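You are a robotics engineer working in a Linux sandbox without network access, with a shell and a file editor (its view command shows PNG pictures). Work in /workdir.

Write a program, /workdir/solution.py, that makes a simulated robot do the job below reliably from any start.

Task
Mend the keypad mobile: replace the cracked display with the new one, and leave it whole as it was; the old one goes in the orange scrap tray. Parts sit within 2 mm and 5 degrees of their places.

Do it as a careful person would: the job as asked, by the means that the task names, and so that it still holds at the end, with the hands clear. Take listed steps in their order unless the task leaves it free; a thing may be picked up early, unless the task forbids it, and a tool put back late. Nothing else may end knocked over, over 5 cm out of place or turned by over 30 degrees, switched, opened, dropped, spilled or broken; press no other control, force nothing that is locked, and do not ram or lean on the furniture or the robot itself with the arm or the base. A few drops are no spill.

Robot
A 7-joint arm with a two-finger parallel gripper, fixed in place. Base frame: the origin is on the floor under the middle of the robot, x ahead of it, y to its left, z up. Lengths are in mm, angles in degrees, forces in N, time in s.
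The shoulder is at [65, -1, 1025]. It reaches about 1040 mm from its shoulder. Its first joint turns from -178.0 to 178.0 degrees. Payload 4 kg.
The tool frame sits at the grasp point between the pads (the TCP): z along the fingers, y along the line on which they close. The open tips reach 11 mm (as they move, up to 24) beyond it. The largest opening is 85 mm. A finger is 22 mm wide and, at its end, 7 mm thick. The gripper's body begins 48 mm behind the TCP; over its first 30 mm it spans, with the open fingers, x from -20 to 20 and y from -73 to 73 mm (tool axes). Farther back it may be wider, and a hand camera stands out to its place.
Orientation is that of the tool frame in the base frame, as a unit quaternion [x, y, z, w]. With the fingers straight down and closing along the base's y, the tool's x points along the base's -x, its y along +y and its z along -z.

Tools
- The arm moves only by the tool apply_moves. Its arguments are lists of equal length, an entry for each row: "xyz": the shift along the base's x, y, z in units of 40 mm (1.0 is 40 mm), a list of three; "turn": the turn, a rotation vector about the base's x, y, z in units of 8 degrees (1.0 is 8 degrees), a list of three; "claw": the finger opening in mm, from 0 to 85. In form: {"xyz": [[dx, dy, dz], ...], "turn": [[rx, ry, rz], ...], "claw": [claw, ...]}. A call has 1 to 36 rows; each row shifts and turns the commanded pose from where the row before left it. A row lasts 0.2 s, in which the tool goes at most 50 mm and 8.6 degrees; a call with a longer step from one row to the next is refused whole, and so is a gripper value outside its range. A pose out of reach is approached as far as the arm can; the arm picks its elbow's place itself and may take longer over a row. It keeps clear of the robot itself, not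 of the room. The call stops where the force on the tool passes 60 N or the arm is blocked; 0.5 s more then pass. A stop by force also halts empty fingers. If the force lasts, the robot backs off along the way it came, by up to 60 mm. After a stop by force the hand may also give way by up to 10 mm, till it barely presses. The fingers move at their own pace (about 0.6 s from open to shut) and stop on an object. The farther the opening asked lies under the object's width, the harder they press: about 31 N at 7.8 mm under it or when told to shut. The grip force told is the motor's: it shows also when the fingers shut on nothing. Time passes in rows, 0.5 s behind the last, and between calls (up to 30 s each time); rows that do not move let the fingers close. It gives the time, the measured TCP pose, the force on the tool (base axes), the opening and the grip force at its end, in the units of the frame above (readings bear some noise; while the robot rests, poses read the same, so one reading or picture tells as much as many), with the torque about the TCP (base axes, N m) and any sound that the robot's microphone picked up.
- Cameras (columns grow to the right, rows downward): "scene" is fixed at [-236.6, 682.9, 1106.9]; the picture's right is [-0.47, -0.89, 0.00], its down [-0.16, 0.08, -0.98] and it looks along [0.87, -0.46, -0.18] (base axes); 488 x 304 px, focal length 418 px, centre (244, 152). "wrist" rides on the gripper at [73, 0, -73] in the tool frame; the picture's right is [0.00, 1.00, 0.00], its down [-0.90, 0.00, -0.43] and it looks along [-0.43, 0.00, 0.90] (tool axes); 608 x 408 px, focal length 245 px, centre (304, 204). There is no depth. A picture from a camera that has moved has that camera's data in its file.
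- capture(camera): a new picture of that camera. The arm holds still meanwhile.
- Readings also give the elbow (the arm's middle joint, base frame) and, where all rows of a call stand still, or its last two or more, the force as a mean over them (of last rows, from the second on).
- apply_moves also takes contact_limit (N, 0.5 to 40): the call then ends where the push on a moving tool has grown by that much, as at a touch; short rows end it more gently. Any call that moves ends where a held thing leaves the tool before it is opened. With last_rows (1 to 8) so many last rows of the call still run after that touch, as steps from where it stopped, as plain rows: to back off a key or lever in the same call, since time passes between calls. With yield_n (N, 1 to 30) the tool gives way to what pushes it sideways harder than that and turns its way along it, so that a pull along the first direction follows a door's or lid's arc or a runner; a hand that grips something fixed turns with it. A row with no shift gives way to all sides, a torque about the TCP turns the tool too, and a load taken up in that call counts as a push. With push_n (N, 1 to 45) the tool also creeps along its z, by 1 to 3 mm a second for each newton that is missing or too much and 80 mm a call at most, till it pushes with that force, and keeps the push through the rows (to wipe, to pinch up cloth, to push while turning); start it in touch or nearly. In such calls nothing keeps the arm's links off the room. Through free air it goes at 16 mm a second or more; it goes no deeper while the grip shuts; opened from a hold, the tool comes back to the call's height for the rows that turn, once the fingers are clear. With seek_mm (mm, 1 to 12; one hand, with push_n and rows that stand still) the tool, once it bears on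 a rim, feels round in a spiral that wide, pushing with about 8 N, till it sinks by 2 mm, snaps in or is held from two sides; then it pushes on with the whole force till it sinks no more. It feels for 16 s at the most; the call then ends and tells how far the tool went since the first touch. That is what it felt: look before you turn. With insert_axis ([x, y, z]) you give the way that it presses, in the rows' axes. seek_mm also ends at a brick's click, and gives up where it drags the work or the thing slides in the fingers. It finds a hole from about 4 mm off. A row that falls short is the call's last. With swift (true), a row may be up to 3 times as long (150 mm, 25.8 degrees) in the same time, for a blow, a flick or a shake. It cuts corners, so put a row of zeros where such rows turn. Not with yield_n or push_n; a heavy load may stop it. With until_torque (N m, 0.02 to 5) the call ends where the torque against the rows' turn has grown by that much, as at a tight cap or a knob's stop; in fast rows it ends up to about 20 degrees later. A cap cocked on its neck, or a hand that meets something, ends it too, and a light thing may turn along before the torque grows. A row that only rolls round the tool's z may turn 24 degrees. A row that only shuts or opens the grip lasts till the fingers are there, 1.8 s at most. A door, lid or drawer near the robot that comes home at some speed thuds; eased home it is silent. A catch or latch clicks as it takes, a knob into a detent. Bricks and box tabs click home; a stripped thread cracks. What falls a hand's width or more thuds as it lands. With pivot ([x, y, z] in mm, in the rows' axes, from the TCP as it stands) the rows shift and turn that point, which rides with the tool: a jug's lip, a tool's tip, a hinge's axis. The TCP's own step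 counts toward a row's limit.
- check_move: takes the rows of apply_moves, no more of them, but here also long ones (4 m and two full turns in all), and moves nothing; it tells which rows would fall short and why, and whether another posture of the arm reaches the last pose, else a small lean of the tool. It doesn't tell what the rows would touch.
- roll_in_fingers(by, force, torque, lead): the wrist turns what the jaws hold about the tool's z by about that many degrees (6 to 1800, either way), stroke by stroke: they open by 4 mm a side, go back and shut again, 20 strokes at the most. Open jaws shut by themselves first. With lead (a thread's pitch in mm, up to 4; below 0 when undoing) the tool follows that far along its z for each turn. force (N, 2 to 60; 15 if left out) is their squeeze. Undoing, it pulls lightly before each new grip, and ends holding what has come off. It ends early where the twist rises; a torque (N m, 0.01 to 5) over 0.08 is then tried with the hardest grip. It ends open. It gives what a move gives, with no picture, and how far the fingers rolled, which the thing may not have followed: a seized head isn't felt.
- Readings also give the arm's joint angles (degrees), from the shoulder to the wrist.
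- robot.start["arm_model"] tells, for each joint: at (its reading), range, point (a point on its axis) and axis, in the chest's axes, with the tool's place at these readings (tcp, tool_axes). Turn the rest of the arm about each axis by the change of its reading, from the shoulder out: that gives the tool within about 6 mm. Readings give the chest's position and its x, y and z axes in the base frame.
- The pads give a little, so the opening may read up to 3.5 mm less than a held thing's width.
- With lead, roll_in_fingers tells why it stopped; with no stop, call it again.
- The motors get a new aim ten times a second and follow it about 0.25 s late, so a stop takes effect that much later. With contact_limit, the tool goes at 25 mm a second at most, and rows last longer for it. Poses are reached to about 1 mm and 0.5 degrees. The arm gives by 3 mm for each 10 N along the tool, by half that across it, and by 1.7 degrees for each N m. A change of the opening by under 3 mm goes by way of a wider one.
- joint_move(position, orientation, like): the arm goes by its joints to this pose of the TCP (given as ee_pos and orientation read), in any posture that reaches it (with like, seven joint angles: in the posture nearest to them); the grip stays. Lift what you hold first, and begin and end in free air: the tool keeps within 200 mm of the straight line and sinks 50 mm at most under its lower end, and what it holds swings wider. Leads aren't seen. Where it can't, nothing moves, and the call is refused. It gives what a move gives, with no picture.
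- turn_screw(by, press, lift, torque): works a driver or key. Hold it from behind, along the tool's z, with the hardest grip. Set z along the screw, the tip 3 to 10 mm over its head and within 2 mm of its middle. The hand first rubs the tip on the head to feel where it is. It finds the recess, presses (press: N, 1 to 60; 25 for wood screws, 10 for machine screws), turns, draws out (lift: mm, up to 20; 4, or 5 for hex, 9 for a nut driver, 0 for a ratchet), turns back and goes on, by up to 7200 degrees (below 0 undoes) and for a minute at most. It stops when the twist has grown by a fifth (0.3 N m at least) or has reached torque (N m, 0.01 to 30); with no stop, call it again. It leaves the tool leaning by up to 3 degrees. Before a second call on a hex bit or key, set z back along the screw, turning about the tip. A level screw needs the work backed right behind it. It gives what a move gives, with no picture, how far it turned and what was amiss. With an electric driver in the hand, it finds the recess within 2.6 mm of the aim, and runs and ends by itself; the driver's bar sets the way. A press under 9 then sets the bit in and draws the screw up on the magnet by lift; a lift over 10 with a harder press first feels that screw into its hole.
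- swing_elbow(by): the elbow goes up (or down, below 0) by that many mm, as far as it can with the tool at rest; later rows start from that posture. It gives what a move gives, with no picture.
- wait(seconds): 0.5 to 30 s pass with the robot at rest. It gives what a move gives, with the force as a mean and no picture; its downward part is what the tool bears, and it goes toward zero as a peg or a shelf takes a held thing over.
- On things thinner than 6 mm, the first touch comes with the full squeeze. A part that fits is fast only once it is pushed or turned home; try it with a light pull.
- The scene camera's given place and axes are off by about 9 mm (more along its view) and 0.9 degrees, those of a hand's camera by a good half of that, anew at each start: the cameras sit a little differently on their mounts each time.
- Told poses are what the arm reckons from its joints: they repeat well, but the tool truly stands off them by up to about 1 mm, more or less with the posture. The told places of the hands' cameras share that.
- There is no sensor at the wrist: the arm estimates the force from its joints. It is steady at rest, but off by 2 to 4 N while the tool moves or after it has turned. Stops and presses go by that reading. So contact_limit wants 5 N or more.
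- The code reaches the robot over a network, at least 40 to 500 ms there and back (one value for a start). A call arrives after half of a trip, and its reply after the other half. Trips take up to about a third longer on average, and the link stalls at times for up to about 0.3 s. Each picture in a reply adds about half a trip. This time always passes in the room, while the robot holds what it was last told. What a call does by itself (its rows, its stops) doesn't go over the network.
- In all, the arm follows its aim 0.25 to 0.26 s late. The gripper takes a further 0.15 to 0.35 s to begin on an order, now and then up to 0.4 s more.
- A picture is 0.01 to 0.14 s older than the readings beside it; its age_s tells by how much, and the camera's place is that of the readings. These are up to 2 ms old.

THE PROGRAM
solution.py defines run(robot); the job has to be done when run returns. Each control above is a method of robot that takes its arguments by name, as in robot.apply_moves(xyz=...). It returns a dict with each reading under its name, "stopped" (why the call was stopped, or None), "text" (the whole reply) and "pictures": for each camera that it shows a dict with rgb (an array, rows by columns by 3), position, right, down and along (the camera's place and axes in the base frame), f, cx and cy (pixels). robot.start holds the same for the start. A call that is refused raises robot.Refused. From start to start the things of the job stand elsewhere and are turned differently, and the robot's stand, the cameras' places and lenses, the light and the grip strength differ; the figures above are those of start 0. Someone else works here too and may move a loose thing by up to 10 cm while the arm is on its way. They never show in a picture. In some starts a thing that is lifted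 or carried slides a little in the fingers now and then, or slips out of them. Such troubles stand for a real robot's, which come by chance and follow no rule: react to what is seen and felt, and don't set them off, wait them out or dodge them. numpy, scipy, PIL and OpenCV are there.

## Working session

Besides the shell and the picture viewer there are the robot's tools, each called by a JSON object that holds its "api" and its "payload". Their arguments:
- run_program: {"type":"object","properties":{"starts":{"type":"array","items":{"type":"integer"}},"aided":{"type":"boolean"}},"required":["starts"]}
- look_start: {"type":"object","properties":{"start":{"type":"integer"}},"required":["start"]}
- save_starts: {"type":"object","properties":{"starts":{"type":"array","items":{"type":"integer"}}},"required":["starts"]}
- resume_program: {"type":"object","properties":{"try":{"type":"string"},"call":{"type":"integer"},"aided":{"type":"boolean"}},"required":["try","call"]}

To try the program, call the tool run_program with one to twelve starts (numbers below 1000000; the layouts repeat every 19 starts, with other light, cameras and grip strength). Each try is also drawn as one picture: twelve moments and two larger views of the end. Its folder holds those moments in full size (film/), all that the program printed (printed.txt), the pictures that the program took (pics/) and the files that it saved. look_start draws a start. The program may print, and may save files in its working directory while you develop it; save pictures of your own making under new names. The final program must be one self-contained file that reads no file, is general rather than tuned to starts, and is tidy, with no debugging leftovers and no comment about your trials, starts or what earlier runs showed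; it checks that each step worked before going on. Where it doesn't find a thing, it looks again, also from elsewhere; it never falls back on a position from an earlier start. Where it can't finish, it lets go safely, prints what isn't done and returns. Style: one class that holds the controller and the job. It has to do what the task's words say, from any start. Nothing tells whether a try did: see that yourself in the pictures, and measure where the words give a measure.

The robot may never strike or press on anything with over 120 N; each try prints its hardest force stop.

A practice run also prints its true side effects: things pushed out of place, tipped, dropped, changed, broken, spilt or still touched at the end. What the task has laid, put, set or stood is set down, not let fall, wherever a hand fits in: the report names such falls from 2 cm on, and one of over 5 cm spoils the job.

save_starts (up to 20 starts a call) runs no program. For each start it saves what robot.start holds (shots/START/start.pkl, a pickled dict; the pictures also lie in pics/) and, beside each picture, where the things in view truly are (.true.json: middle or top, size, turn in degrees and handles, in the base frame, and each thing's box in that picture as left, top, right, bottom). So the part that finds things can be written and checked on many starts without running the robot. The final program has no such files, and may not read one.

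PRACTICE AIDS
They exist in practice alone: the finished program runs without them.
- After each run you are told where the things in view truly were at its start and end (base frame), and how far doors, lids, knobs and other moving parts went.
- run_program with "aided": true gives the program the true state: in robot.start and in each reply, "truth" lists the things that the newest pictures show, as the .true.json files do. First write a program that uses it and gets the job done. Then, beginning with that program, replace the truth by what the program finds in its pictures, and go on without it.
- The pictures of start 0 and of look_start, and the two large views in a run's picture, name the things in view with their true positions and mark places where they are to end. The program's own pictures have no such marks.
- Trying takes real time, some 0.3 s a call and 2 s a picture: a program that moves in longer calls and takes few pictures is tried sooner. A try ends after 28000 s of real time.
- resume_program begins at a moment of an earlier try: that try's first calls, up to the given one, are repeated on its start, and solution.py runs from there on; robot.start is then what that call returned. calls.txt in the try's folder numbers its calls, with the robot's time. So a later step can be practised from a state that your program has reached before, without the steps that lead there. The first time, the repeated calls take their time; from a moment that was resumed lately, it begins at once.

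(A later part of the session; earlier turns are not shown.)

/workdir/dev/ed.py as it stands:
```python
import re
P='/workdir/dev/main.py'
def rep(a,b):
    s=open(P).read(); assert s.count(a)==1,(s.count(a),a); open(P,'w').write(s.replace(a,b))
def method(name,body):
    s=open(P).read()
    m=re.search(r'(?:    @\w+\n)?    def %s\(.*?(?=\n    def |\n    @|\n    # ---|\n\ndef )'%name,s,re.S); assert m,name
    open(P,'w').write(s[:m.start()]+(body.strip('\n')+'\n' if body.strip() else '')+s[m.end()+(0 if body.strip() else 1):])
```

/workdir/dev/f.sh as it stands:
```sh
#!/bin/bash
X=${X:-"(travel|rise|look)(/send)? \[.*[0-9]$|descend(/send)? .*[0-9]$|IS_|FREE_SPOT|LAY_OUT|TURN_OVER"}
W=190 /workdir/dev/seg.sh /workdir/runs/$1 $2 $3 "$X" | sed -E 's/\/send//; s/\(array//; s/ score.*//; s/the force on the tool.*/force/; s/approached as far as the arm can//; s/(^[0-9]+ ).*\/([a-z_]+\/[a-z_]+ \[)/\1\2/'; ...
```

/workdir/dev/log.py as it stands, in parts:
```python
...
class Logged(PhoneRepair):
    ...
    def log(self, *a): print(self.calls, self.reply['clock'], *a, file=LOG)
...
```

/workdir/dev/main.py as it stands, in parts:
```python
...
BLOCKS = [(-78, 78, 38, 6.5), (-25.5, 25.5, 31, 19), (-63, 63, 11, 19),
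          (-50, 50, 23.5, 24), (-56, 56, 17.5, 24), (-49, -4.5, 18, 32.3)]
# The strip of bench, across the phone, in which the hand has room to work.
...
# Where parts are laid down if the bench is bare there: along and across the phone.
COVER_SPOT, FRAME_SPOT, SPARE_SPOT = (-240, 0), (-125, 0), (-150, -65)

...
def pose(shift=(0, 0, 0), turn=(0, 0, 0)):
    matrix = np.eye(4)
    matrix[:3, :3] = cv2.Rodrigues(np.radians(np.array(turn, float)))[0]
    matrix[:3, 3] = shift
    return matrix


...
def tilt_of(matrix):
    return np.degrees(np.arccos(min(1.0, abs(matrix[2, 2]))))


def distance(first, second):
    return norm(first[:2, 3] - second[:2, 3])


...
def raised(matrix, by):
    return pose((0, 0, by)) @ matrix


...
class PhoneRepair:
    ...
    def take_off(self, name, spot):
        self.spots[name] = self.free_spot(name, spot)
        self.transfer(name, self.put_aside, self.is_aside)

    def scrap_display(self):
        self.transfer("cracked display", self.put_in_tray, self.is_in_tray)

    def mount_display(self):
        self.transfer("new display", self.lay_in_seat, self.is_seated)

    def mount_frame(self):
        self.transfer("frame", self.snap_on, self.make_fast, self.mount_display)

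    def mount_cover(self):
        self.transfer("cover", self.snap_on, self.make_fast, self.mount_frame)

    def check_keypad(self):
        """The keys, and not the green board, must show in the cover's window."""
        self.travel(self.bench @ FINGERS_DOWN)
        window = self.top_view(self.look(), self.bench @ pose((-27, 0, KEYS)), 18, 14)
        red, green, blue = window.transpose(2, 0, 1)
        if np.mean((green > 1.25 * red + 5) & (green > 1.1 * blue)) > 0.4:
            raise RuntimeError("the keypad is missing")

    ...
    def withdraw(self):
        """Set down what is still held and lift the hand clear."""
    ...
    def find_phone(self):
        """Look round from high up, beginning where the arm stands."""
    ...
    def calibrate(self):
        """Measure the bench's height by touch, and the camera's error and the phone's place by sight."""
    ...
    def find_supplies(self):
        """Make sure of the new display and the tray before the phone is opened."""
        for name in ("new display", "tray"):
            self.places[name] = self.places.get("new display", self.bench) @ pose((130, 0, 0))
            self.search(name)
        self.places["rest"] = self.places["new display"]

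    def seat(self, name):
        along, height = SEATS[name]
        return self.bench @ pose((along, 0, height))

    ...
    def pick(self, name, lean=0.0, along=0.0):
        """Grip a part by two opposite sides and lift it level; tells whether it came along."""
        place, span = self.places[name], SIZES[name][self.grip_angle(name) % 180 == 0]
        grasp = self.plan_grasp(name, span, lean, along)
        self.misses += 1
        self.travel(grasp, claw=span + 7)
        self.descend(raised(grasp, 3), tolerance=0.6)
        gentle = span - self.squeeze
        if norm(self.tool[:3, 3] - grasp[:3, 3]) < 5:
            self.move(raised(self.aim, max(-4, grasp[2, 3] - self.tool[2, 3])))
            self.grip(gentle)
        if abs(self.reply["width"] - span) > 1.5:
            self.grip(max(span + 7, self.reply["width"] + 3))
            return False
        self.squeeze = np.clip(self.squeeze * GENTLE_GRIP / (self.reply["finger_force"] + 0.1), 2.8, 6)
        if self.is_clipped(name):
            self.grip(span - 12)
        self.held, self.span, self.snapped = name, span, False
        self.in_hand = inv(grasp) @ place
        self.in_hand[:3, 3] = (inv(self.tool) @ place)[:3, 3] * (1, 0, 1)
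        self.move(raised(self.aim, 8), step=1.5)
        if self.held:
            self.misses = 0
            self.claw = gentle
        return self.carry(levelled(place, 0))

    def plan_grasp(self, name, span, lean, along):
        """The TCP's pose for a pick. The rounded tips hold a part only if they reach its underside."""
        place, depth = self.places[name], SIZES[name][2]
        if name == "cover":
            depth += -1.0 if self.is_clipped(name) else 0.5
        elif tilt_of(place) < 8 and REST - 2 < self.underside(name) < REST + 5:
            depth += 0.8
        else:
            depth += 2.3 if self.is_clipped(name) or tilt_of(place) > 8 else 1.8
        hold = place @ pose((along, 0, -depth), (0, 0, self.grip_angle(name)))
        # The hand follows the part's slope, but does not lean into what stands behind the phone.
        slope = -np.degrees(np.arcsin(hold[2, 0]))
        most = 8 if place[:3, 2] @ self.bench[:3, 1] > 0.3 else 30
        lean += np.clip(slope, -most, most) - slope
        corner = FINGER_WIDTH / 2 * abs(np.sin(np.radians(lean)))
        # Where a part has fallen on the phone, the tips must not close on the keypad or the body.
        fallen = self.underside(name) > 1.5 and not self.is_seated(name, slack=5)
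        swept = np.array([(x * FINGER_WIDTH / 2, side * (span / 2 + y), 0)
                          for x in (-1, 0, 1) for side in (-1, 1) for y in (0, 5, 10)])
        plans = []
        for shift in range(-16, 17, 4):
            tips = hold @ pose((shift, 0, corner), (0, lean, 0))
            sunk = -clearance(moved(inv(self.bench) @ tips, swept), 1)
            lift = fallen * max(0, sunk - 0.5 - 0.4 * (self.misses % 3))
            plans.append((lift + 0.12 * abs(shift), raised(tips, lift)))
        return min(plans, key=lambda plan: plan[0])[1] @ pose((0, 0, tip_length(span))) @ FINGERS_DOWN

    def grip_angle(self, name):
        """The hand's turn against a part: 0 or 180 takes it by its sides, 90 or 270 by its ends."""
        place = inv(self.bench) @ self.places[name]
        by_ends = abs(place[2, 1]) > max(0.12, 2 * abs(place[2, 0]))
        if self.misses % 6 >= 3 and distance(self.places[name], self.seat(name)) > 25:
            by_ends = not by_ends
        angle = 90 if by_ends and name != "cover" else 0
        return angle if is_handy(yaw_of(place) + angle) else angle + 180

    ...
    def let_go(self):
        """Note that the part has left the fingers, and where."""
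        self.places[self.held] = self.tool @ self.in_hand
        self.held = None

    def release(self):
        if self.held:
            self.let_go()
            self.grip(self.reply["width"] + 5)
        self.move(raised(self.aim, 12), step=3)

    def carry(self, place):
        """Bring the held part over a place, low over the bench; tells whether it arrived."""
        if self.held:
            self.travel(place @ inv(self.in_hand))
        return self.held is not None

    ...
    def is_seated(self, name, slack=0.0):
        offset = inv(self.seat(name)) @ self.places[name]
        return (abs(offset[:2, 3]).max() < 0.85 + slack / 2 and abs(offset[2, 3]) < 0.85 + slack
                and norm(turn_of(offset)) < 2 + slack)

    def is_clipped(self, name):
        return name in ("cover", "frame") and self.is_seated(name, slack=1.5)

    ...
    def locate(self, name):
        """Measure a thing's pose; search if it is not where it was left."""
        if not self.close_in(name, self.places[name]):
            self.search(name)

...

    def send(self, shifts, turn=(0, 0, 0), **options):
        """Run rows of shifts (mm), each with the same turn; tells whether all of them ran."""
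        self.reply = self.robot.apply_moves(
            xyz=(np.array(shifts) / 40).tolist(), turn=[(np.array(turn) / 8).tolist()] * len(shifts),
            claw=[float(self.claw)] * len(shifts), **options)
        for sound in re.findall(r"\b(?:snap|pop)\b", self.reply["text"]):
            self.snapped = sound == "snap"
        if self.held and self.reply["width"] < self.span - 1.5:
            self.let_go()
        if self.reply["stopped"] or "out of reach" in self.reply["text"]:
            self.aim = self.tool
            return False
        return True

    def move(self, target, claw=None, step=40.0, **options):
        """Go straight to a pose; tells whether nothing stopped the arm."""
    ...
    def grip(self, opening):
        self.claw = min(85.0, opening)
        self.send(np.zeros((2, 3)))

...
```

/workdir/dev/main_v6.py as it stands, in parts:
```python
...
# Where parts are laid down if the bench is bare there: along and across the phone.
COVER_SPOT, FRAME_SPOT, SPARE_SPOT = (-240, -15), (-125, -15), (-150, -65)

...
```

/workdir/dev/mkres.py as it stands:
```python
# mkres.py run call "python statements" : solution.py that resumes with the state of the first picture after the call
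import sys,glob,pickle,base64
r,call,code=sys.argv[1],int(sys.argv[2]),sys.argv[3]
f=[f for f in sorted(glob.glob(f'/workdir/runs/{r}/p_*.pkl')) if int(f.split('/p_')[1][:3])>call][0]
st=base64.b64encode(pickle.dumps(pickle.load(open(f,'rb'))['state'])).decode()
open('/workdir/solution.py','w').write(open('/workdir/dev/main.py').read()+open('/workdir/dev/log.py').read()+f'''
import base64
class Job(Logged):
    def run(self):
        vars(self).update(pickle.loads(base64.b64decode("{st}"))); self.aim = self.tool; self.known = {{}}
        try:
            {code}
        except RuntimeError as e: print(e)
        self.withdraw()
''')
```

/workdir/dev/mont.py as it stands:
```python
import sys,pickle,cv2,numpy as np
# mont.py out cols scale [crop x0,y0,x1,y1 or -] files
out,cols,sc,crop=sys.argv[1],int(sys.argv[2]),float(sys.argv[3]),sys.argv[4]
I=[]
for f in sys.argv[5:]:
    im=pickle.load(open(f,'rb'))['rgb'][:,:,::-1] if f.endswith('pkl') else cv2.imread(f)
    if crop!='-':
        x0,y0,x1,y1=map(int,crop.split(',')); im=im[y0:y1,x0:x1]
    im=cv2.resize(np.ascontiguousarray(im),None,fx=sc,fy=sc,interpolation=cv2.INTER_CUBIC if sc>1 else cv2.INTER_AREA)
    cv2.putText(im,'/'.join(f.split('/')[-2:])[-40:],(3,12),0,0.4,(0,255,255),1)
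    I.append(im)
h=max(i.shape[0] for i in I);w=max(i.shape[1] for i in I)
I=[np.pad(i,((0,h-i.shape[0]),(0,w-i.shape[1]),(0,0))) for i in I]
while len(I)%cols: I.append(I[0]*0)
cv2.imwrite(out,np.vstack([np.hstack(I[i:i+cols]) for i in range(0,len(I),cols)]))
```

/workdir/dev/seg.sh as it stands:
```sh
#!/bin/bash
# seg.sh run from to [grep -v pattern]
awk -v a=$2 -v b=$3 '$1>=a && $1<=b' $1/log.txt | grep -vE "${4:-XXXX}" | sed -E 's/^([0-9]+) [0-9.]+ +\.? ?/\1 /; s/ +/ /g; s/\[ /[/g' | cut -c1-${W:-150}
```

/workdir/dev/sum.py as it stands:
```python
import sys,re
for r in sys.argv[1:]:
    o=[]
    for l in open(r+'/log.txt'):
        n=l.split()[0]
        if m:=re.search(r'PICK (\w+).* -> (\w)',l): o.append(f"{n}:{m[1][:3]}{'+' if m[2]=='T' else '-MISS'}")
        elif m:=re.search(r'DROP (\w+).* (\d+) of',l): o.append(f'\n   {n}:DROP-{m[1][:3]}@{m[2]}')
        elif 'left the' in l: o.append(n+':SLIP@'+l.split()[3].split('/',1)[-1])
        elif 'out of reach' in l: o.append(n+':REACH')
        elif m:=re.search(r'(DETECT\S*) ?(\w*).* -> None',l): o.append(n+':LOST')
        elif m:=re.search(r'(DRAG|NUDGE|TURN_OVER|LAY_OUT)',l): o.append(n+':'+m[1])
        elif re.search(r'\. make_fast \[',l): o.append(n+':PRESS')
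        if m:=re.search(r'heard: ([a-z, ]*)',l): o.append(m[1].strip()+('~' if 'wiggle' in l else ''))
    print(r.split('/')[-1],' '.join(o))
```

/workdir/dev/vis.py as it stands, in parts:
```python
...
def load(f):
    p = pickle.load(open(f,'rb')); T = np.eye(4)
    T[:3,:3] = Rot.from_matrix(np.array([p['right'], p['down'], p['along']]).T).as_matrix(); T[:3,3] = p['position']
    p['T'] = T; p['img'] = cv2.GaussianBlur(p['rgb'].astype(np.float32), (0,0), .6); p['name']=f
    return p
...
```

```bash
cd /workdir && dev/f.sh 024_start17 135 204 | grep -E "TRUE frame|DETECT|pick|nudge|PLAN" | cut -c1-110;  dev/f.sh 024_start17 340 388 | grep -E "TRUE frame|pick|nudge|PLAN" | cut -c1-110; dev/f.sh 024_start16 137 173 | grep -E "TRUE frame|pick|nudge|PLAN" | cut -c1-110
```

```text
138 TRUE frame [-31.3 0.1 32.1] yaw 0.0 tilt 5 [828.0, 836.0]
141 DETECT frame -> ([-31.1, -0.7, 33.4, 3.5, -3.7, 0.0]), 'frame', 0.8)
147 DETECT frame -> ([-31.4, -0.3, 34.0, 3.6, -3.6, 0.0]), 'frame', 0.89)
147 PLAN_GRASP frame -> [-32.6 -1.5 56.6 -0.1 176.3 5.6]
152 pick [-32.5 -1.1 56.6 3.7 -3.3 -0.3] F [-0.9 0.5 1.5] w 44.4 0.0
153 pick/grip [-32.6 -1.2 56.6 3.7 -3.3 -0.3] F [-1.1 0.5 1.1] w 33.6 0.1
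154 pick/grip [-32.7 -1.2 56.5 3.7 -3.3 -0.3] F [-1.1 0.4 1.1] w 44.4 0.0
161 DETECT frame -> ([-30.7, -0.5, 34.1, 3.8, -1.2, 0.1]), 'frame', 0.83)
161 PLAN_GRASP frame -> [-31.1 -1.7 55.8 -0.1 178.7 5.9]
168 pick [-31.1 -1.5 56.3 3.6 -0.9 0.4] F [1.0 0.6 0.7] w 44.4 0.0
169 pick/grip [-31.0 -1.6 56.7 3.6 -0.9 0.4] F [0.6 0.5 1.3] w 33.6 0.1
170 pick/grip [-31.1 -1.7 56.7 3.6 -0.9 0.4] F [0.7 0.9 0.8] w 44.4 0.0
177 DETECT frame -> ([-31.4, -0.6, 33.8, 3.6, -3.8, 0.5]), 'frame', 0.86)
177 PLAN_GRASP frame -> [-32.6 -1.8 55.8 -0.7 176.2 5.5]
182 pick [-32.8 -1.4 55.4 3.4 -3.7 0.5] F [0.6 -0.4 0.7] w 44.4 0.0
183 pick/grip [-32.7 -1.5 56.2 3.4 -3.7 0.5] F [0.3 0.0 1.9] w 33.6 0.1
184 pick/grip [-32.6 -1.9 55.8 3.4 -3.7 0.5] F [0.5 -0.2 0.6] w 44.4 0.0
188 TRUE frame [-30.6 -0.6 32.1] yaw -1.0 tilt 5 [828.0, 836.0]
191 DETECT frame -> ([-31.3, -0.6, 33.9, 3.6, -3.7, -0.4]), 'frame', 0.89)
194 PLAN_GRASP frame -> [-32.4 -1.7 52.5 127.6 126.7 8.1]
200 lay_out/pick [-33.2 -2.2 52.0 6.0 0.3 -90.8] F [0.1 0.0 1.5] w 54.3 0.1
201 pick/grip [-32.5 -2.2 51.6 6.0 0.3 -90.8] F [0.4 -0.1 1.2] w 47.1 12.8
202 lay_out/pick [-32.0 -2.0 60.6 6.0 0.3 -90.8] F [0.4 -0.7 -0.1] w 47.1 12.2
343 TRUE frame [-77.2 -40.3 7.1] yaw -10.0 tilt 11 [800.0, 813.0]
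352 PLAN_GRASP frame -> [-80.0 -43.1 27.8 14.2 172.6 13.7]
365 pick [-79.9 -43.8 27.8 9.2 -6.3 -9.3] F [1.1 0.9 -0.2] w 44.4 0.0
366 pick/grip [-80.3 -42.6 30.2 9.3 -6.2 -9.3] F [0.7 0.9 3.1] w 32.4 0.4
367 pick/grip [-80.2 -43.5 27.8 9.3 -6.2 -9.3] F [-0.0 0.7 0.1] w 44.4 0.0
371 TRUE frame [-78.6 -44.6 6.1] yaw -17.0 tilt 12 [800.0, 812.0]
377 PLAN_GRASP frame -> [-80.4 -47.7 24.0 -140.4 -104.1 -16.4]
382 lay_out/pick [-80.0 -47.5 23.8 12.3 4.8 -106.6] F [0.7 0.3 0.2] w 54.3 0.1
383 pick/grip [-80.3 -47.4 24.5 12.2 4.9 -106.6] F [0.2 1.2 1.2] w 47.1 15.9
384 lay_out/pick [-80.8 -48.0 32.3 12.3 4.8 -106.6] F [0.1 1.4 -1.4] w 47.1 15.1
139 TRUE frame [-33.6 -1.4 32.4] yaw -1.0 tilt 5 [828.0, 836.0]
148 PLAN_GRASP frame -> [-36.4 -2.6 54.1 0.7 175.4 6.5]
154 pick [-36.4 -2.4 53.6 4.2 -4.5 -0.1] F [-0.5 0.5 -0.7] w 44.4 0.0
155 pick/grip [-36.1 -2.2 55.9 4.5 -4.3 -0.1] F [-0.5 -0.6 3.1] w 32.5 0.0
156 pick/grip [-36.1 -2.1 53.7 4.5 -4.3 -0.1] F [-0.9 -1.5 0.9] w 44.4 0.1
160 TRUE frame [-35.0 -2.8 31.4] yaw -1.0 tilt 11 [824.0, 839.0]
163 PLAN_GRASP frame -> [-22.2 -5.7 52.9 0.8 171.0 12.5]
169 pick [-22.0 -5.4 53.0 8.6 -8.4 -0.6] F [-0.3 0.3 0.4] w 44.4 0.1
170 pick/grip [-22.0 -5.4 53.2 8.6 -8.4 -0.1] F [-0.9 0.5 0.6] w 36.8 14.6
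171 pick [-22.1 -5.6 60.8 8.6 -8.4 -0.1] F [-1.2 1.3 1.5] w 36.8 14.6
```

```bash
cd /workdir/dev && python - <<'E'
from ed import *
rep('''        if self.misses % 6 >= 3 and distance(self.places[name], self.seat(name)) > 25:''','''        if self.misses % 6 >= 3 and tilt_of(place) < 15 and not self.is_seated(name, slack=5):''')
E
cd .. && cat dev/main.py dev/log.py dev/x2.py > solution.py && python -c "import solution"
```

```text
(no output)
```

{"api": "run_program", "payload": {"starts": [104,108,109,113,114,115], "aided": true}}

```text
start 104: the program ran to its end; ended at 774 s after 566 calls; force stops 0; side effects: none; picture: runs/025_start104/film.png
truly, at the start (base frame, mm): new display middle [449.0, 253.0, 815.0], turned -34.0 degrees; keypad phone middle [364.0, 392.0, 821.0], turned -45.0 degrees; black keypad middle [345.0, 412.0, 827.0], turned -45.0 degrees; red front cover middle [364.0, 392.0, 827.0], turned -45.0 degrees; cracked display middle [383.0, 374.0, 826.0], turned -45.0 degrees; scrap top [573.0, 177.0, 804.0], turned -45.0 degrees; display rest middle [449.0, 253.0, 806.0], turned -34.0 degrees; orange scrap tray middle [573.0, 177.0, 811.0], turned -45.0 degrees; keypad phone leaflet middle [476.0, 505.0, 933.0], turned -45.0 degrees; glass cleaner trigger middle [837.0, 263.0, 1025.0], turned to -0.0 degrees (shut 0.0, open 20.0)
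truly, at the end (base frame, mm): new display middle [383.0, 374.0, 826.0], turned -45.0 degrees; keypad phone middle [364.0, 392.0, 821.0], turned -45.0 degrees; black keypad middle [345.0, 412.0, 827.0], turned -45.0 degrees; red front cover middle [364.0, 392.0, 827.0], turned -45.0 degrees; cracked display middle [571.0, 179.0, 806.0], turned -45.0 degrees; scrap top [573.0, 178.0, 804.0], turned -45.0 degrees; keypad phone leaflet middle [476.0, 505.0, 933.0], turned -45.0 degrees; display rest middle [451.0, 250.0, 806.0], turned -33.0 degrees; orange scrap tray middle [573.0, 178.0, 811.0], turned -45.0 degrees; screen warmer middle [643.0, 629.0, 839.0], turned 135.0 degrees
truly, parts that move: glass cleaner trigger turns from 0 (shut) to 20 (open) degrees: -0 at the start, -0 to -0 on the way, -0 at the end
The display is replaced and the phone is closed.

start 108: the program ran to its end; ended at 984 s after 789 calls; force stops 0; side effects: none; picture: runs/025_start108/film.png
truly, at the start (base frame, mm): new display middle [547.0, 343.0, 815.0], turned -68.0 degrees; keypad phone middle [435.0, 463.0, 821.0], turned -45.0 degrees; black keypad middle [416.0, 482.0, 827.0], turned -45.0 degrees; red front cover middle [435.0, 463.0, 827.0], turned -45.0 degrees; cracked display middle [453.0, 445.0, 826.0], turned -45.0 degrees; scrap top [643.0, 247.0, 804.0], turned -45.0 degrees
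truly, at the end (base frame, mm): new display middle [453.0, 445.0, 826.0], turned -45.0 degrees; keypad phone middle [435.0, 463.0, 821.0], turned -45.0 degrees; black keypad middle [281.0, 526.0, 803.0], turned -45.0 degrees; steel screen frame middle [280.0, 527.0, 807.0], turned -45.0 degrees; red front cover middle [265.0, 634.0, 803.0], turned -45.0 degrees; cracked display middle [631.0, 269.0, 806.0], turned -45.0 degrees; scrap top [643.0, 247.0, 804.0], turned -45.0 degrees; keypad phone leaflet middle [547.0, 575.0, 933.0], turned -45.0 degrees; display rest middle [547.0, 343.0, 806.0], turned -68.0 degrees; scrap screen middle [265.0, 923.0, 817.0], turned -132.0 degrees; scrap screen middle [262.0, 926.0, 820.0], turned -136.0 degrees; scrap phone middle [265.0, 923.0, 804.0], turned -134.0 degrees; scrap phone middle [262.0, 926.0, 812.0], turned -138.0 degrees
truly, parts that move: glass cleaner trigger turns from 0 (shut) to 20 (open) degrees: -0 at the start, -0 to -0 on the way, -0 at the end
Stopped: the frame could not be brought to its place. Not done: snap the frame on, snap the cover on, leave the phone whole.

start 109: the program ran to its end; ended at 559 s after 459 calls; force stops 0; side effects: none; picture: runs/025_start109/film.png
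truly, at the start (base frame, mm): new display middle [512.0, 298.0, 815.0], turned -55.0 degrees; keypad phone middle [400.0, 428.0, 821.0], turned -45.0 degrees; black keypad middle [380.0, 447.0, 827.0], turned -45.0 degrees; red front cover middle [400.0, 428.0, 827.0], turned -45.0 degrees; cracked display middle [418.0, 409.0, 826.0], turned -45.0 degrees; scrap top [608.0, 212.0, 804.0], turned -45.0 degrees; display rest middle [512.0, 298.0, 806.0], turned -55.0 degrees; orange scrap tray middle [608.0, 212.0, 811.0], turned -45.0 degrees; keypad phone leaflet middle [512.0, 540.0, 933.0], turned -45.0 degrees
truly, at the end (base frame, mm): new display middle [418.0, 409.0, 826.0], turned -45.0 degrees; keypad phone middle [400.0, 428.0, 821.0], turned -45.0 degrees; black keypad middle [380.0, 447.0, 827.0], turned -45.0 degrees; red front cover middle [400.0, 428.0, 827.0], turned -45.0 degrees; cracked display middle [609.0, 215.0, 806.0], turned -45.0 degrees; scrap top [609.0, 213.0, 804.0], turned -45.0 degrees; keypad phone leaflet middle [512.0, 540.0, 933.0], turned -45.0 degrees; display rest middle [512.0, 298.0, 806.0], turned -55.0 degrees; orange scrap tray middle [609.0, 213.0, 811.0], turned -45.0 degrees
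truly, parts that move: glass cleaner trigger turns from 0 (shut) to 20 (open) degrees: -0 at the start, -0 to -0 on the way, -0 at the end
The display is replaced and the phone is closed.

start 113: the program ran to its end; ended at 736 s after 534 calls; force stops 0; side effects: none; picture: runs/025_start113/film.png
truly, at the start (base frame, mm): new display middle [540.0, 389.0, 815.0], turned -28.0 degrees; keypad phone middle [435.0, 534.0, 821.0], turned -45.0 degrees; black keypad middle [416.0, 553.0, 827.0], turned -45.0 degrees; red front cover middle [435.0, 534.0, 827.0], turned -45.0 degrees; cracked display middle [453.0, 515.0, 826.0], turned -45.0 degrees; scrap top [643.0, 318.0, 804.0], turned -45.0 degrees; display rest middle [540.0, 389.0, 806.0], turned -28.0 degrees
truly, at the end (base frame, mm): new display middle [453.0, 515.0, 826.0], turned -45.0 degrees; keypad phone middle [435.0, 534.0, 821.0], turned -45.0 degrees; black keypad middle [416.0, 553.0, 827.0], turned -45.0 degrees; red front cover middle [435.0, 534.0, 827.0], turned -45.0 degrees; cracked display middle [642.0, 319.0, 806.0], turned -46.0 degrees; scrap top [642.0, 317.0, 804.0], turned -45.0 degrees; keypad phone leaflet middle [535.0, 653.0, 933.0], turned -46.0 degrees; display rest middle [539.0, 389.0, 806.0], turned -28.0 degrees; orange scrap tray middle [642.0, 317.0, 811.0], turned -45.0 degrees; screen warmer middle [714.0, 771.0, 839.0], turned 135.0 degrees; warmer plug middle [792.0, 481.0, 844.0], turned 135.0 degrees; warmer cord middle [824.0, 582.0, 817.0]
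The display is replaced and the phone is closed.

start 114: the program ran to its end; ended at 626 s after 530 calls; force stops 0; side effects: none; picture: runs/025_start114/film.png
truly, at the start (base frame, mm): new display middle [605.0, 236.0, 815.0], turned -57.0 degrees; keypad phone middle [506.0, 392.0, 821.0], turned -45.0 degrees; black keypad middle [486.0, 412.0, 827.0], turned -45.0 degrees; red front cover middle [506.0, 392.0, 827.0], turned -45.0 degrees; cracked display middle [524.0, 374.0, 826.0], turned -45.0 degrees; scrap top [714.0, 177.0, 804.0], turned -45.0 degrees; display rest middle [605.0, 236.0, 806.0], turned -57.0 degrees; orange scrap tray middle [714.0, 177.0, 811.0], turned -45.0 degrees
truly, at the end (base frame, mm): new display middle [524.0, 374.0, 826.0], turned -45.0 degrees; keypad phone middle [506.0, 392.0, 821.0], turned -45.0 degrees; black keypad middle [486.0, 412.0, 827.0], turned -45.0 degrees; red front cover middle [506.0, 392.0, 827.0], turned -45.0 degrees; cracked display middle [714.0, 180.0, 806.0], turned -46.0 degrees; scrap top [715.0, 178.0, 804.0], turned -45.0 degrees; keypad phone leaflet middle [618.0, 505.0, 933.0], turned -45.0 degrees; display rest middle [606.0, 236.0, 806.0], turned -57.0 degrees; orange scrap tray middle [715.0, 178.0, 811.0], turned -45.0 degrees; screen warmer middle [785.0, 629.0, 839.0], turned 135.0 degrees
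truly, parts that move: glass cleaner trigger turns from 0 (shut) to 20 (open) degrees: -0 at the start, -0 to -0 on the way, -0 at the end
The display is replaced and the phone is closed.

start 115: the program ran to its end; ended at 713 s after 476 calls; force stops 0; side effects: none; picture: runs/025_start115/film.png
truly, at the start (base frame, mm): new display middle [539.0, 265.0, 815.0], turned -62.0 degrees; keypad phone middle [435.0, 392.0, 821.0], turned -45.0 degrees; black keypad middle [416.0, 412.0, 827.0], turned -45.0 degrees; red front cover middle [435.0, 392.0, 827.0], turned -45.0 degrees; cracked display middle [453.0, 374.0, 826.0], turned -45.0 degrees; scrap top [643.0, 177.0, 804.0], turned -45.0 degrees
truly, at the end (base frame, mm): new display middle [453.0, 374.0, 826.0], turned -45.0 degrees; keypad phone middle [435.0, 392.0, 821.0], turned -45.0 degrees; black keypad middle [416.0, 412.0, 827.0], turned -45.0 degrees; red front cover middle [435.0, 392.0, 827.0], turned -45.0 degrees; cracked display middle [641.0, 178.0, 806.0], turned -45.0 degrees; scrap top [643.0, 176.0, 804.0], turned -45.0 degrees; keypad phone leaflet middle [552.0, 509.0, 933.0], turned -43.0 degrees; display rest middle [539.0, 264.0, 806.0], turned -63.0 degrees; orange scrap tray middle [643.0, 176.0, 811.0], turned -45.0 degrees; screen warmer middle [714.0, 629.0, 839.0], turned 135.0 degrees; warmer plug middle [792.0, 339.0, 844.0], turned 135.0 degrees; warmer cord middle [824.0, 441.0, 817.0]
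The display is replaced and the phone is closed.
```

```bash
cd /workdir; python dev/sum.py runs/025* | grep -E "start|MISS|LOST|pop.*pop|NUDGE|LAY|REACH|SLIP" | cut -c1-300
```

```text
025_start104 pop 80:cov+ 
   194:DROP-cra@130 226:cra+ 233:LAY_OUT 252:cra+ 288:new+ 
025_start108 pop 80:cov+ 
   303:DROP-fra@108 325:fra-MISS 341:fra-MISS 354:fra-MISS 371:fra-MISS 371:LAY_OUT pop 389:fra+ 397:LAY_OUT 418:fra+ 474:fra+ 531:fra+ 539:LAY_OUT 562:fra+ 
   564:DROP-fra@95 590:fra+ 598:LAY_OUT 614:fra+ 665:fra+ 722:fra+ 723:SLIP@carry/travel 723:LAY_OUT 750:fra+ 
   752:DROP-fra@41 780:fra+ 788:LAY_OUT
025_start109 pop 77:cov+ 
   312:DROP-fra@109 333:fra-MISS 348:fra+ snap 373:PRESS 400:cov+ 
025_start113 pop 76:cov+ 
   442:DROP-cov@146 469:SLIP@carry/travel 469:cov-MISS 491:cov+ snap 523:PRESS
025_start114 pop 86:cov+ 
   142:DROP-fra@77 165:SLIP@carry/travel 165:fra-MISS 190:fra+ 221:cra+ 
025_start115 pop 76:cov+ 
   185:DROP-cra@151 217:cra+ 224:LAY_OUT 241:cra+ 276:new+ 
```

```bash
cd /workdir && dev/f.sh 025_start108 305 392 | grep -E "TRUE (frame|keyp)|DETECT|pick|nudge|PLAN" | cut -c1-110; python - <<'E'
import pickle,glob
p=pickle.load(open(sorted(glob.glob('/workdir/runs/025_start108/p_3*'))[0],'rb'))
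print([t for t in p['truth'] if 'black' in t['name']])
E
python dev/mont.py /tmp/m.png 3 1.8 170,40,430,260 $(ls runs/025_start108/p_37*_inspect.pkl | head -1) $(ls runs/025_start108/p_40*_inspect.pkl | head -2)
```

```text
311 TRUE frame [-28.9 -0.2 32.2] yaw 0.0 tilt 5 [828.0, 836.0]
311 DETECT frame -> ([-28.2, -0.5, 34.2, 3.3, -3.6, -0.1]), 'frame', 0.86)
317 DETECT frame -> ([-28.2, -0.9, 33.7, 3.6, -2.2, -0.0]), 'frame', 0.83)
317 PLAN_GRASP frame -> [-28.9 -2.0 54.0 0.0 177.7 5.6]
323 pick [-29.3 -2.2 54.0 3.6 -2.4 -0.3] F [2.3 -1.9 0.3] w 44.4 0.1
324 pick/grip [-29.3 -2.2 54.1 3.6 -2.4 -0.3] F [1.6 -1.8 2.5] w 34.3 0.2
325 pick/grip [-29.3 -2.2 54.1 3.6 -2.4 -0.3] F [2.1 -0.7 2.2] w 44.4 0.0
329 TRUE frame [-28.2 0.6 31.2] yaw 0.0 tilt 3 [828.0, 834.0]
332 DETECT frame -> ([-28.7, -0.1, 32.7, 0.6, -3.6, 0.0]), 'frame', 0.85)
332 PLAN_GRASP frame -> [-29.8 -0.3 55.3 -0.1 176.4 1.0]
339 pick [-29.8 -1.1 54.3 0.8 -3.9 -0.3] F [-0.1 -1.3 -0.1] w 44.4 0.0
340 pick/grip [-29.9 -0.9 55.5 0.8 -3.9 -0.3] F [0.3 -1.6 -1.9] w 34.3 0.1
341 pick/grip [-29.9 -0.9 55.5 0.8 -3.9 -0.3] F [-0.1 -1.1 -1.8] w 44.4 0.1
348 DETECT frame -> ([-28.6, 0.1, 32.6, 0.6, -3.2, 0.1]), 'frame', 0.84)
348 PLAN_GRASP frame -> [-29.6 -0.1 54.8 -0.1 176.8 0.9]
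352 pick [-29.4 -0.4 55.3 0.6 -3.3 0.1] F [0.4 -0.6 2.0] w 44.4 0.0
353 pick/grip [-29.3 -0.3 55.4 0.7 -3.3 0.1] F [0.5 -1.1 1.1] w 34.3 0.1
354 pick/grip [-29.4 -0.4 55.4 0.7 -3.3 0.1] F [-0.6 -0.3 1.0] w 44.4 0.0
361 DETECT frame -> ([-28.5, -0.0, 32.8, 0.7, -2.3, 0.1]), 'frame', 0.81)
364 PLAN_GRASP frame -> [-29.2 -0.2 52.6 126.3 126.6 3.3]
369 lay_out/pick [-28.9 0.3 52.7 1.9 -1.6 -89.9] F [-0.1 -2.1 2.6] w 54.4 0.0
370 pick/grip [-29.1 0.3 53.8 1.9 -1.6 -89.9] F [-1.0 -0.7 2.9] w 44.4 0.5
371 pick/grip [-29.0 0.2 52.8 1.9 -1.6 -89.9] F [0.4 -2.5 -0.2] w 54.4 0.1
378 DETECT frame -> ([-28.8, -0.0, 32.5, 0.8, -3.5, 0.1]), 'frame', 0.84)
381 PLAN_GRASP frame -> [-29.9 -0.2 51.7 125.8 126.0 4.7]
386 lay_out/pick [-29.4 -0.2 51.3 3.1 -2.3 -89.9] F [0.8 1.8 -0.9] w 54.4 0.1
387 pick/grip [-29.8 -0.3 51.1 3.1 -2.2 -89.9] F [1.1 2.3 -0.6] w 46.8 12.9
388 lay_out/pick [-29.8 -0.5 59.1 3.1 -2.2 -89.9] F [-1.2 1.6 -1.9] w 46.8 13.3 heard: pop
[{'name': 'black keypad', 'centre': [416.0, 482.0, 827.0], 'size': [46.0, 37.0, 6.0], 'yaw': -45.0, 'tilt': 0, 'foot_top_z': [824.0, 831.0]}]
```

View /tmp/m.png

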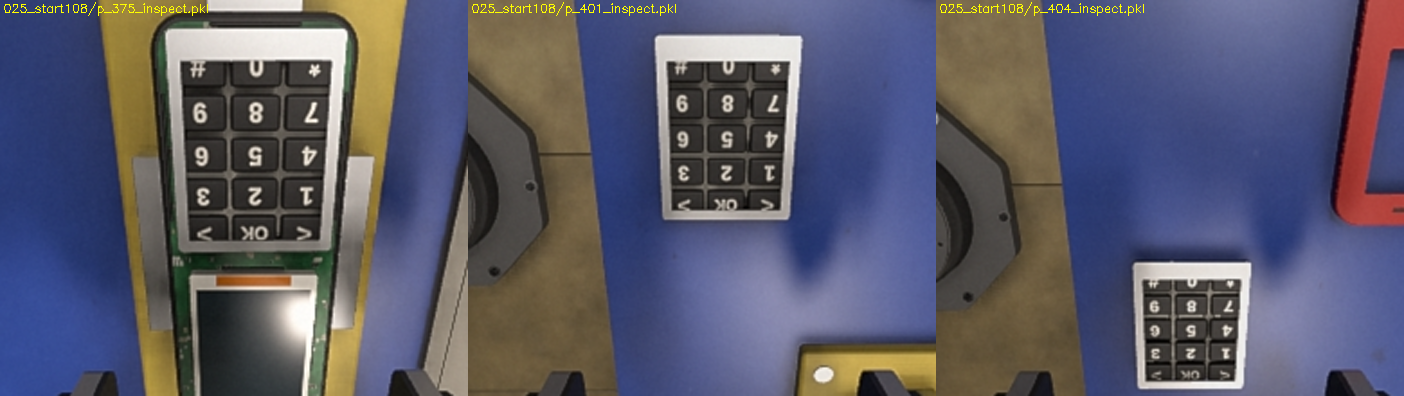

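```bash
cd /workdir/dev && python - <<'E'
from ed import *
rep("(-49, -4.5, 18, 32.3)]","(-49, -4.5, 17, 32.3)]")
rep("swept), 1)\n            lift","swept), 0.7)\n            lift")
rep("(-240, 0), (-125, 0), (-150, -65)","(-240, -15), (-125, -15), (-150, -65)")
rep('''        if self.is_clipped(name):
            self.grip(span - 12)
        self.held, self.span, self.snapped = name, span, False
        self.in_hand = inv(grasp) @ place
        self.in_hand[:3, 3] = (inv(self.tool) @ place)[:3, 3] * (1, 0, 1)
        self.move(raised(self.aim, 8), step=1.5)
''','''        if self.is_clipped(name):
            self.grip(span - 12)
        self.held, self.span, self.snapped = name, span, False
        self.in_hand = inv(grasp) @ place
        self.in_hand[:3, 3] = (inv(self.tool) @ place)[:3, 3] * (1, 0, 1)
        self.move(raised(self.aim, 8), step=1.5)
        if "pop" in self.sounds() and distance(place, self.seat(name)) > 10:
            self.move(raised(self.aim, -10.5), step=1)      # The keypad came along: press it back.
            self.release()
''')
rep('''        for sound in re.findall(r"\\b(?:snap|pop)\\b", self.reply["text"]):''','''        for sound in self.sounds():''')
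rep('''    def send(self''','''    def sounds(self):
        """What the catches were heard to do during the last call."""
        return re.findall(r"\\b(?:snap|pop)\\b", self.reply["text"])

    def send(self''')
E
grep -E "^(30[3-9])\b" ../runs/025_start108/calls.txt | tr '\n' ';'; python mkres.py 025_start108 305 'self.mount_frame()'
```

```text
303 358.6 s capture;304 361.7 s apply_moves;305 362.9 s apply_moves;306 364.4 s apply_moves;307 365.2 s apply_moves;308 365.3 s capture;309 366.4 s apply_moves;
```

{"api": "resume_program", "payload": {"try": "025_start108", "call": 305, "aided": true}}

```text
start 108: the program ran to its end; ended at 439 s after 65 calls; force stops 0; side effects: none; picture: runs/026_start108/film.png
truly, at the start (base frame, mm): new display middle [547.0, 343.0, 815.0], turned -68.0 degrees; keypad phone middle [435.0, 463.0, 821.0], turned -45.0 degrees; black keypad middle [416.0, 482.0, 827.0], turned -45.0 degrees; red front cover middle [435.0, 463.0, 827.0], turned -45.0 degrees; cracked display middle [453.0, 445.0, 826.0], turned -45.0 degrees; scrap top [643.0, 247.0, 804.0], turned -45.0 degrees
truly, at the end (base frame, mm): new display middle [453.0, 445.0, 826.0], turned -45.0 degrees; keypad phone middle [435.0, 463.0, 821.0], turned -45.0 degrees; black keypad middle [416.0, 482.0, 827.0], turned -45.0 degrees; steel screen frame middle [453.0, 445.0, 827.0], turned -45.0 degrees; red front cover middle [265.0, 634.0, 803.0], turned -45.0 degrees; cracked display middle [631.0, 269.0, 806.0], turned -45.0 degrees; scrap top [643.0, 247.0, 804.0], turned -45.0 degrees; keypad phone leaflet middle [547.0, 575.0, 933.0], turned -45.0 degrees; display rest middle [547.0, 343.0, 806.0], turned -68.0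 degrees; orange scrap tray middle [643.0, 247.0, 811.0], turned -45.0 degrees; warmer plug middle [792.0, 410.0, 844.0], turned 135.0 degrees; screen warmer middle [714.0, 700.0, 839.0], turned 135.0 degrees; warmer cord middle [824.0, 511.0, 817.0]
truly, parts that move: glass cleaner trigger turns from 0 (shut) to 20 (open) degrees: -0 at the start, -0 to -0 on the way, -0 at the end
```

```bash
cd /workdir && python dev/sum.py runs/026*; dev/f.sh 026_start108 305 400 | grep -E "TRUE (frame|keyp)|DETECT|pick|nudge|PLAN" | cut -c1-110
```

```text
026_start108 328:fra+ snap pop snap
311 TRUE keypad [-26.8 0.6 27.2] yaw 0.0 tilt 0 [824.0, 831.0]
314 TRUE frame [-28.9 -0.2 32.2] yaw 0.0 tilt 5 [828.0, 836.0]
314 DETECT frame -> ([-28.4, -0.9, 34.2, 4.2, -3.3, -0.0]), 'frame', 0.88)
320 DETECT frame -> ([-28.5, -0.9, 33.7, 3.5, -3.4, -0.0]), 'frame', 0.81)
320 PLAN_GRASP frame -> [-29.5 -2.0 52.1 0.1 176.6 5.3]
325 mount_frame/pick [-29.8 -2.1 51.7 3.4 -3.7 0.2] F [-0.9 1.5 0.9] w 44.4 0.1
326 pick/grip [-29.8 -2.1 52.0 3.3 -3.6 0.1] F [-0.2 1.1 2.1] w 37.2 16.7
327 mount_frame/pick [-29.4 -2.3 59.8 3.3 -3.6 0.1] F [-0.4 3.3 0.7] w 37.2 16.2
330 TRUE frame [-28.9 -1.6 41.2] yaw -1.0 tilt 2 [838.0, 843.0]
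333 TRUE frame [26.2 1.3 40.2] yaw 0.0 tilt 2 [838.0, 843.0]
357 TRUE frame [25.5 0.6 28.2] yaw 0.0 tilt 0 [827.0, 830.0]
360 DETECT frame -> ([26.1, 0.5, 29.4, -1.1, -1.2, 0.1]), 'frame', 0.8)
369 TRUE frame [25.5 0.6 27.2] yaw 0.0 tilt 0 [825.0, 828.0]
372 DETECT frame -> ([26.0, 0.1, 28.4, 0.1, -0.5, 0.3]), 'frame', 0.78)
```

```bash
cd /workdir && cat > dev/x4.py <<'E'

import random
class Job(Logged):
    def toss(self, name, u0, u1):
        self.locate(name)
        while not self.pick(name): self.locate(name)
        r = self.rng; u, v, y = r.uniform(u0, u1), r.uniform(-22, 10), r.uniform(-8, 8)
        if self.carry(self.bench @ pose((u, v, 0), (0, 0, y))):
            self.log('DROP', name, abs(round(u)), 'of', round(u), round(v))
            self.grip(self.span + 4); self.let_go()
    def run(self):
        self.rng = random.Random(int(self.robot.start['pictures']['wrist']['rgb'].sum()))
        try:
            self.find_phone(); self.calibrate(); self.find_supplies()
            self.take_off('cover', COVER_SPOT); self.take_off('frame', FRAME_SPOT); self.scrap_display()
            for _ in range(2): self.toss('new display', 10, 75); self.mount_display()
            for _ in range(5): self.toss('frame', -60, 30); self.mount_frame()
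            for _ in range(2): self.toss('cover', -70, 10); self.mount_cover()
            self.check_keypad(); print('ALL DONE')
        except RuntimeError as e: print(e)
        self.withdraw()
E
cat dev/main.py dev/log.py dev/x4.py > solution.py && python -c "import solution"
```

```text
(no output)
```

{"api": "run_program", "payload": {"starts": [120,121,122,123], "aided": true}}

```text
start 120: the program ran to its end; ended at 1780 s after 1143 calls; force stops 0; side effects: none; picture: runs/027_start120/film.png
truly, at the start (base frame, mm): new display middle [510.0, 180.0, 815.0], turned -41.0 degrees; keypad phone middle [435.0, 322.0, 821.0], turned -45.0 degrees; black keypad middle [416.0, 341.0, 827.0], turned -45.0 degrees; red front cover middle [435.0, 322.0, 827.0], turned -45.0 degrees; cracked display middle [453.0, 303.0, 826.0], turned -45.0 degrees; scrap top [643.0, 106.0, 804.0], turned -45.0 degrees; keypad phone leaflet middle [555.0, 417.0, 933.0], turned -45.0 degrees; display rest middle [510.0, 180.0, 806.0], turned -41.0 degrees
truly, at the end (base frame, mm): new display middle [453.0, 303.0, 826.0], turned -45.0 degrees; keypad phone middle [435.0, 322.0, 821.0], turned -45.0 degrees; black keypad middle [416.0, 341.0, 827.0], turned -44.0 degrees; steel screen frame middle [453.0, 303.0, 827.0], turned -45.0 degrees; red front cover middle [382.0, 317.0, 815.0], turned -47.0 degrees; cracked display middle [642.0, 108.0, 806.0], turned -45.0 degrees; scrap top [643.0, 106.0, 804.0], turned -45.0 degrees; keypad phone leaflet middle [555.0, 417.0, 933.0], turned -45.0 degrees; display rest middle [510.0, 180.0, 806.0], turned -41.0 degrees; orange scrap tray middle [643.0, 106.0, 811.0], turned -45.0 degrees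; screen warmer middle [714.0, 559.0, 839.0], turned 135.0 degrees; warmer plug middle [792.0, 269.0, 844.0], turned 135.0 degrees
the cover could not be brought to its place

start 121: the program ran to its end; ended at 1718 s after 1363 calls; force stops 0; side effects: none; picture: runs/027_start121/film.png
truly, at the start (base frame, mm): new display middle [557.0, 363.0, 815.0], turned -38.0 degrees; keypad phone middle [470.0, 499.0, 821.0], turned -45.0 degrees; black keypad middle [451.0, 518.0, 827.0], turned -45.0 degrees; red front cover middle [470.0, 499.0, 827.0], turned -45.0 degrees; cracked display middle [489.0, 480.0, 826.0], turned -45.0 degrees; scrap top [679.0, 283.0, 804.0], turned -45.0 degrees; display rest middle [557.0, 363.0, 806.0], turned -38.0 degrees; orange scrap tray middle [679.0, 283.0, 811.0], turned -45.0 degrees
truly, at the end (base frame, mm): new display middle [489.0, 480.0, 826.0], turned -45.0 degrees; keypad phone middle [470.0, 499.0, 821.0], turned -45.0 degrees; black keypad middle [451.0, 518.0, 827.0], turned -45.0 degrees; red front cover middle [470.0, 499.0, 827.0], turned -45.0 degrees; cracked display middle [680.0, 286.0, 806.0], turned -44.0 degrees; scrap top [682.0, 286.0, 804.0], turned -45.0 degrees; keypad phone leaflet middle [582.0, 611.0, 933.0], turned -45.0 degrees; display rest middle [557.0, 363.0, 806.0], turned -38.0 degrees; orange scrap tray middle [682.0, 286.0, 811.0], turned -45.0 degrees; screen warmer middle [750.0, 735.0, 839.0], turned 135.0 degrees
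truly, parts that move: glass cleaner trigger turns from 0 (shut) to 20 (open) degrees: -0 at the start, -0 to -0 on the way, -0 at the end
ALL DONE

start 122: the program ran to its end; ended at 1634 s after 1079 calls; force stops 0; side effects: none; picture: runs/027_start122/film.png
truly, at the start (base frame, mm): new display middle [485.0, 356.0, 815.0], turned -57.0 degrees; keypad phone middle [400.0, 499.0, 821.0], turned -45.0 degrees; black keypad middle [380.0, 518.0, 827.0], turned -45.0 degrees; red front cover middle [400.0, 499.0, 827.0], turned -45.0 degrees; cracked display middle [418.0, 480.0, 826.0], turned -45.0 degrees; scrap top [608.0, 283.0, 804.0], turned -45.0 degrees; display rest middle [485.0, 356.0, 806.0], turned -57.0 degrees
truly, at the end (base frame, mm): new display middle [418.0, 480.0, 826.0], turned -44.0 degrees; keypad phone middle [400.0, 499.0, 821.0], turned -45.0 degrees; black keypad middle [380.0, 518.0, 827.0], turned -45.0 degrees; red front cover middle [400.0, 499.0, 827.0], turned -45.0 degrees; cracked display middle [608.0, 284.0, 806.0], turned -45.0 degrees; scrap top [608.0, 283.0, 804.0], turned -45.0 degrees; keypad phone leaflet middle [529.0, 624.0, 933.0], turned -48.0 degrees; display rest middle [485.0, 356.0, 806.0], turned -57.0 degrees; orange scrap tray middle [608.0, 283.0, 811.0], turned -45.0 degrees; screen warmer middle [679.0, 735.0, 839.0], turned 135.0 degrees
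truly, parts that move: glass cleaner trigger turns from 0 (shut) to 20 (open) degrees: -0 at the start, -0 to -0 on the way, -0 at the end
ALL DONE

start 123: the program ran to its end; ended at 1713 s after 1055 calls; force stops 0; side effects: none; picture: runs/027_start123/film.png
truly, at the start (base frame, mm): new display middle [449.0, 253.0, 815.0], turned -34.0 degrees; keypad phone middle [364.0, 392.0, 821.0], turned -45.0 degrees; black keypad middle [345.0, 412.0, 827.0], turned -45.0 degrees; red front cover middle [364.0, 392.0, 827.0], turned -45.0 degrees; cracked display middle [383.0, 374.0, 826.0], turned -45.0 degrees; scrap top [573.0, 177.0, 804.0], turned -45.0 degrees; keypad phone leaflet middle [476.0, 505.0, 933.0], turned -45.0 degrees; display rest middle [449.0, 253.0, 806.0], turned -34.0 degrees
truly, at the end (base frame, mm): new display middle [382.0, 374.0, 826.0], turned -45.0 degrees; keypad phone middle [364.0, 392.0, 821.0], turned -45.0 degrees; black keypad middle [345.0, 412.0, 827.0], turned -45.0 degrees; red front cover middle [364.0, 392.0, 827.0], turned -45.0 degrees; cracked display middle [572.0, 178.0, 806.0], turned -45.0 degrees; scrap top [572.0, 176.0, 804.0], turned -45.0 degrees; keypad phone leaflet middle [476.0, 505.0, 933.0], turned -45.0 degrees; display rest middle [465.0, 241.0, 806.0], turned -43.0 degrees; orange scrap tray middle [572.0, 176.0, 811.0], turned -45.0 degrees
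truly, parts that move: glass cleaner trigger turns from 0 (shut) to 20 (open) degrees: -0 at the start, -0 to -0 on the way, -0 at the end
the cover could not be brought to its place
```

```bash
cd /workdir; python dev/sum.py runs/027* | grep -E "start|MISS|LOST|pop.*pop|NUDGE|LAY|REACH|SLIP" | cut -c1-300
```

```text
027_start120 pop 77:cov+ pop 110:fra+ 139:cra+ 174:new+ 
   286:DROP-fra@10 309:fra-MISS 309:LAY_OUT 331:fra+ snap pop 381:fra+ 
   382:DROP-fra@10 398:fra+ snap~ pop snap pop 453:fra+ 
   454:DROP-fra@1 479:fra+ 486:LAY_OUT 505:fra+ snap pop 560:fra+ 
   561:DROP-fra@57 pop 588:fra-MISS 605:fra+ snap pop 651:fra+ 
   724:DROP-cov@16 744:cov-MISS 758:cov-MISS 770:NUDGE 792:cov-MISS 808:cov-MISS 820:NUDGE 836:cov+ snap pop 884:cov+ 
   885:DROP-cov@1 906:cov-MISS 920:cov-MISS 932:NUDGE 954:cov-MISS 969:cov-MISS 981:NUDGE 1005:cov-MISS 1020:cov-MISS 1032:NUDGE 1053:cov-MISS 1068:cov-MISS 1080:NUDGE 1101:cov-MISS 1115:cov-MISS 1127:NUDGE 1142:cov-MISS
027_start121 pop 78:cov+ pop 112:fra+ 143:cra+ 178:new+ 
   179:DROP-new@47 195:SLIP@carry/travel 195:new-MISS 211:new+ 257:new+ 
   387:DROP-fra@49 406:fra+ 502:fra+ 590:fra+ 703:fra+ 711:LAY_OUT 727:new+ 761:fra+ snap pop 810:fra+ 
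   1045:DROP-fra@3 1068:fra-MISS 1068:LAY_OUT 1087:fra-MISS 1087:LAY_OUT 1105:NUDGE 1124:fra+ 1131:LAY_OUT 1148:fra+ snap 1196:cov+ 
   1197:DROP-cov@34 1217:cov-MISS 1231:cov-MISS 1243:NUDGE 1259:cov+ snap pop 1308:cov+ 
027_start122 pop 79:cov+ pop 113:fra+ 144:SLIP@carry/travel 144:cra-MISS 162:cra+ 198:new+ 
   308:DROP-fra@3 333:fra+ 340:LAY_OUT 356:fra+ snap pop 422:fra+ 423:SLIP@carry/travel 444:fra+ snap pop 528:fra+ 
   637:DROP-fra@29 665:fra+ 672:LAY_OUT 688:fra+ snap pop 737:fra+ 
   738:DROP-fra@11 752:SLIP@pick/grip 753:fra-MISS 775:fra-MISS 793:NUDGE 818:fra+ 825:LAY_OUT 841:fra+ snap~ pop snap 891:cov+ 
   969:DROP-cov@10 985:cov-MISS 997:cov-MISS 1009:NUDGE 1023:cov-MISS 1040:cov+ snap
027_start123 pop 76:cov+ pop 110:fra+ 111:SLIP@set_down/carry/travel 132:fra+ 161:cra+ 197:new+ 
   256:DROP-new@23 272:SLIP@carry/travel 272:new-MISS 286:new-MISS 302:new+ 335:fra+ 
   403:DROP-fra@26 430:fra+ 437:LAY_OUT 453:fra+ snap pop 502:fra+ 
   503:DROP-fra@13 528:fra+ 530:SLIP@set_down/descend 531:LAY_OUT 548:fra+ snap pop 595:fra+ 
   788:DROP-cov@33 808:cov-MISS 822:cov-MISS 834:NUDGE 849:cov-MISS 863:cov-MISS 875:NUDGE 895:cov-MISS 910:cov-MISS 922:NUDGE 943:cov-MISS 959:cov-MISS 971:NUDGE 988:cov-MISS 1003:cov-MISS 1015:NUDGE 1037:cov+ snap
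```

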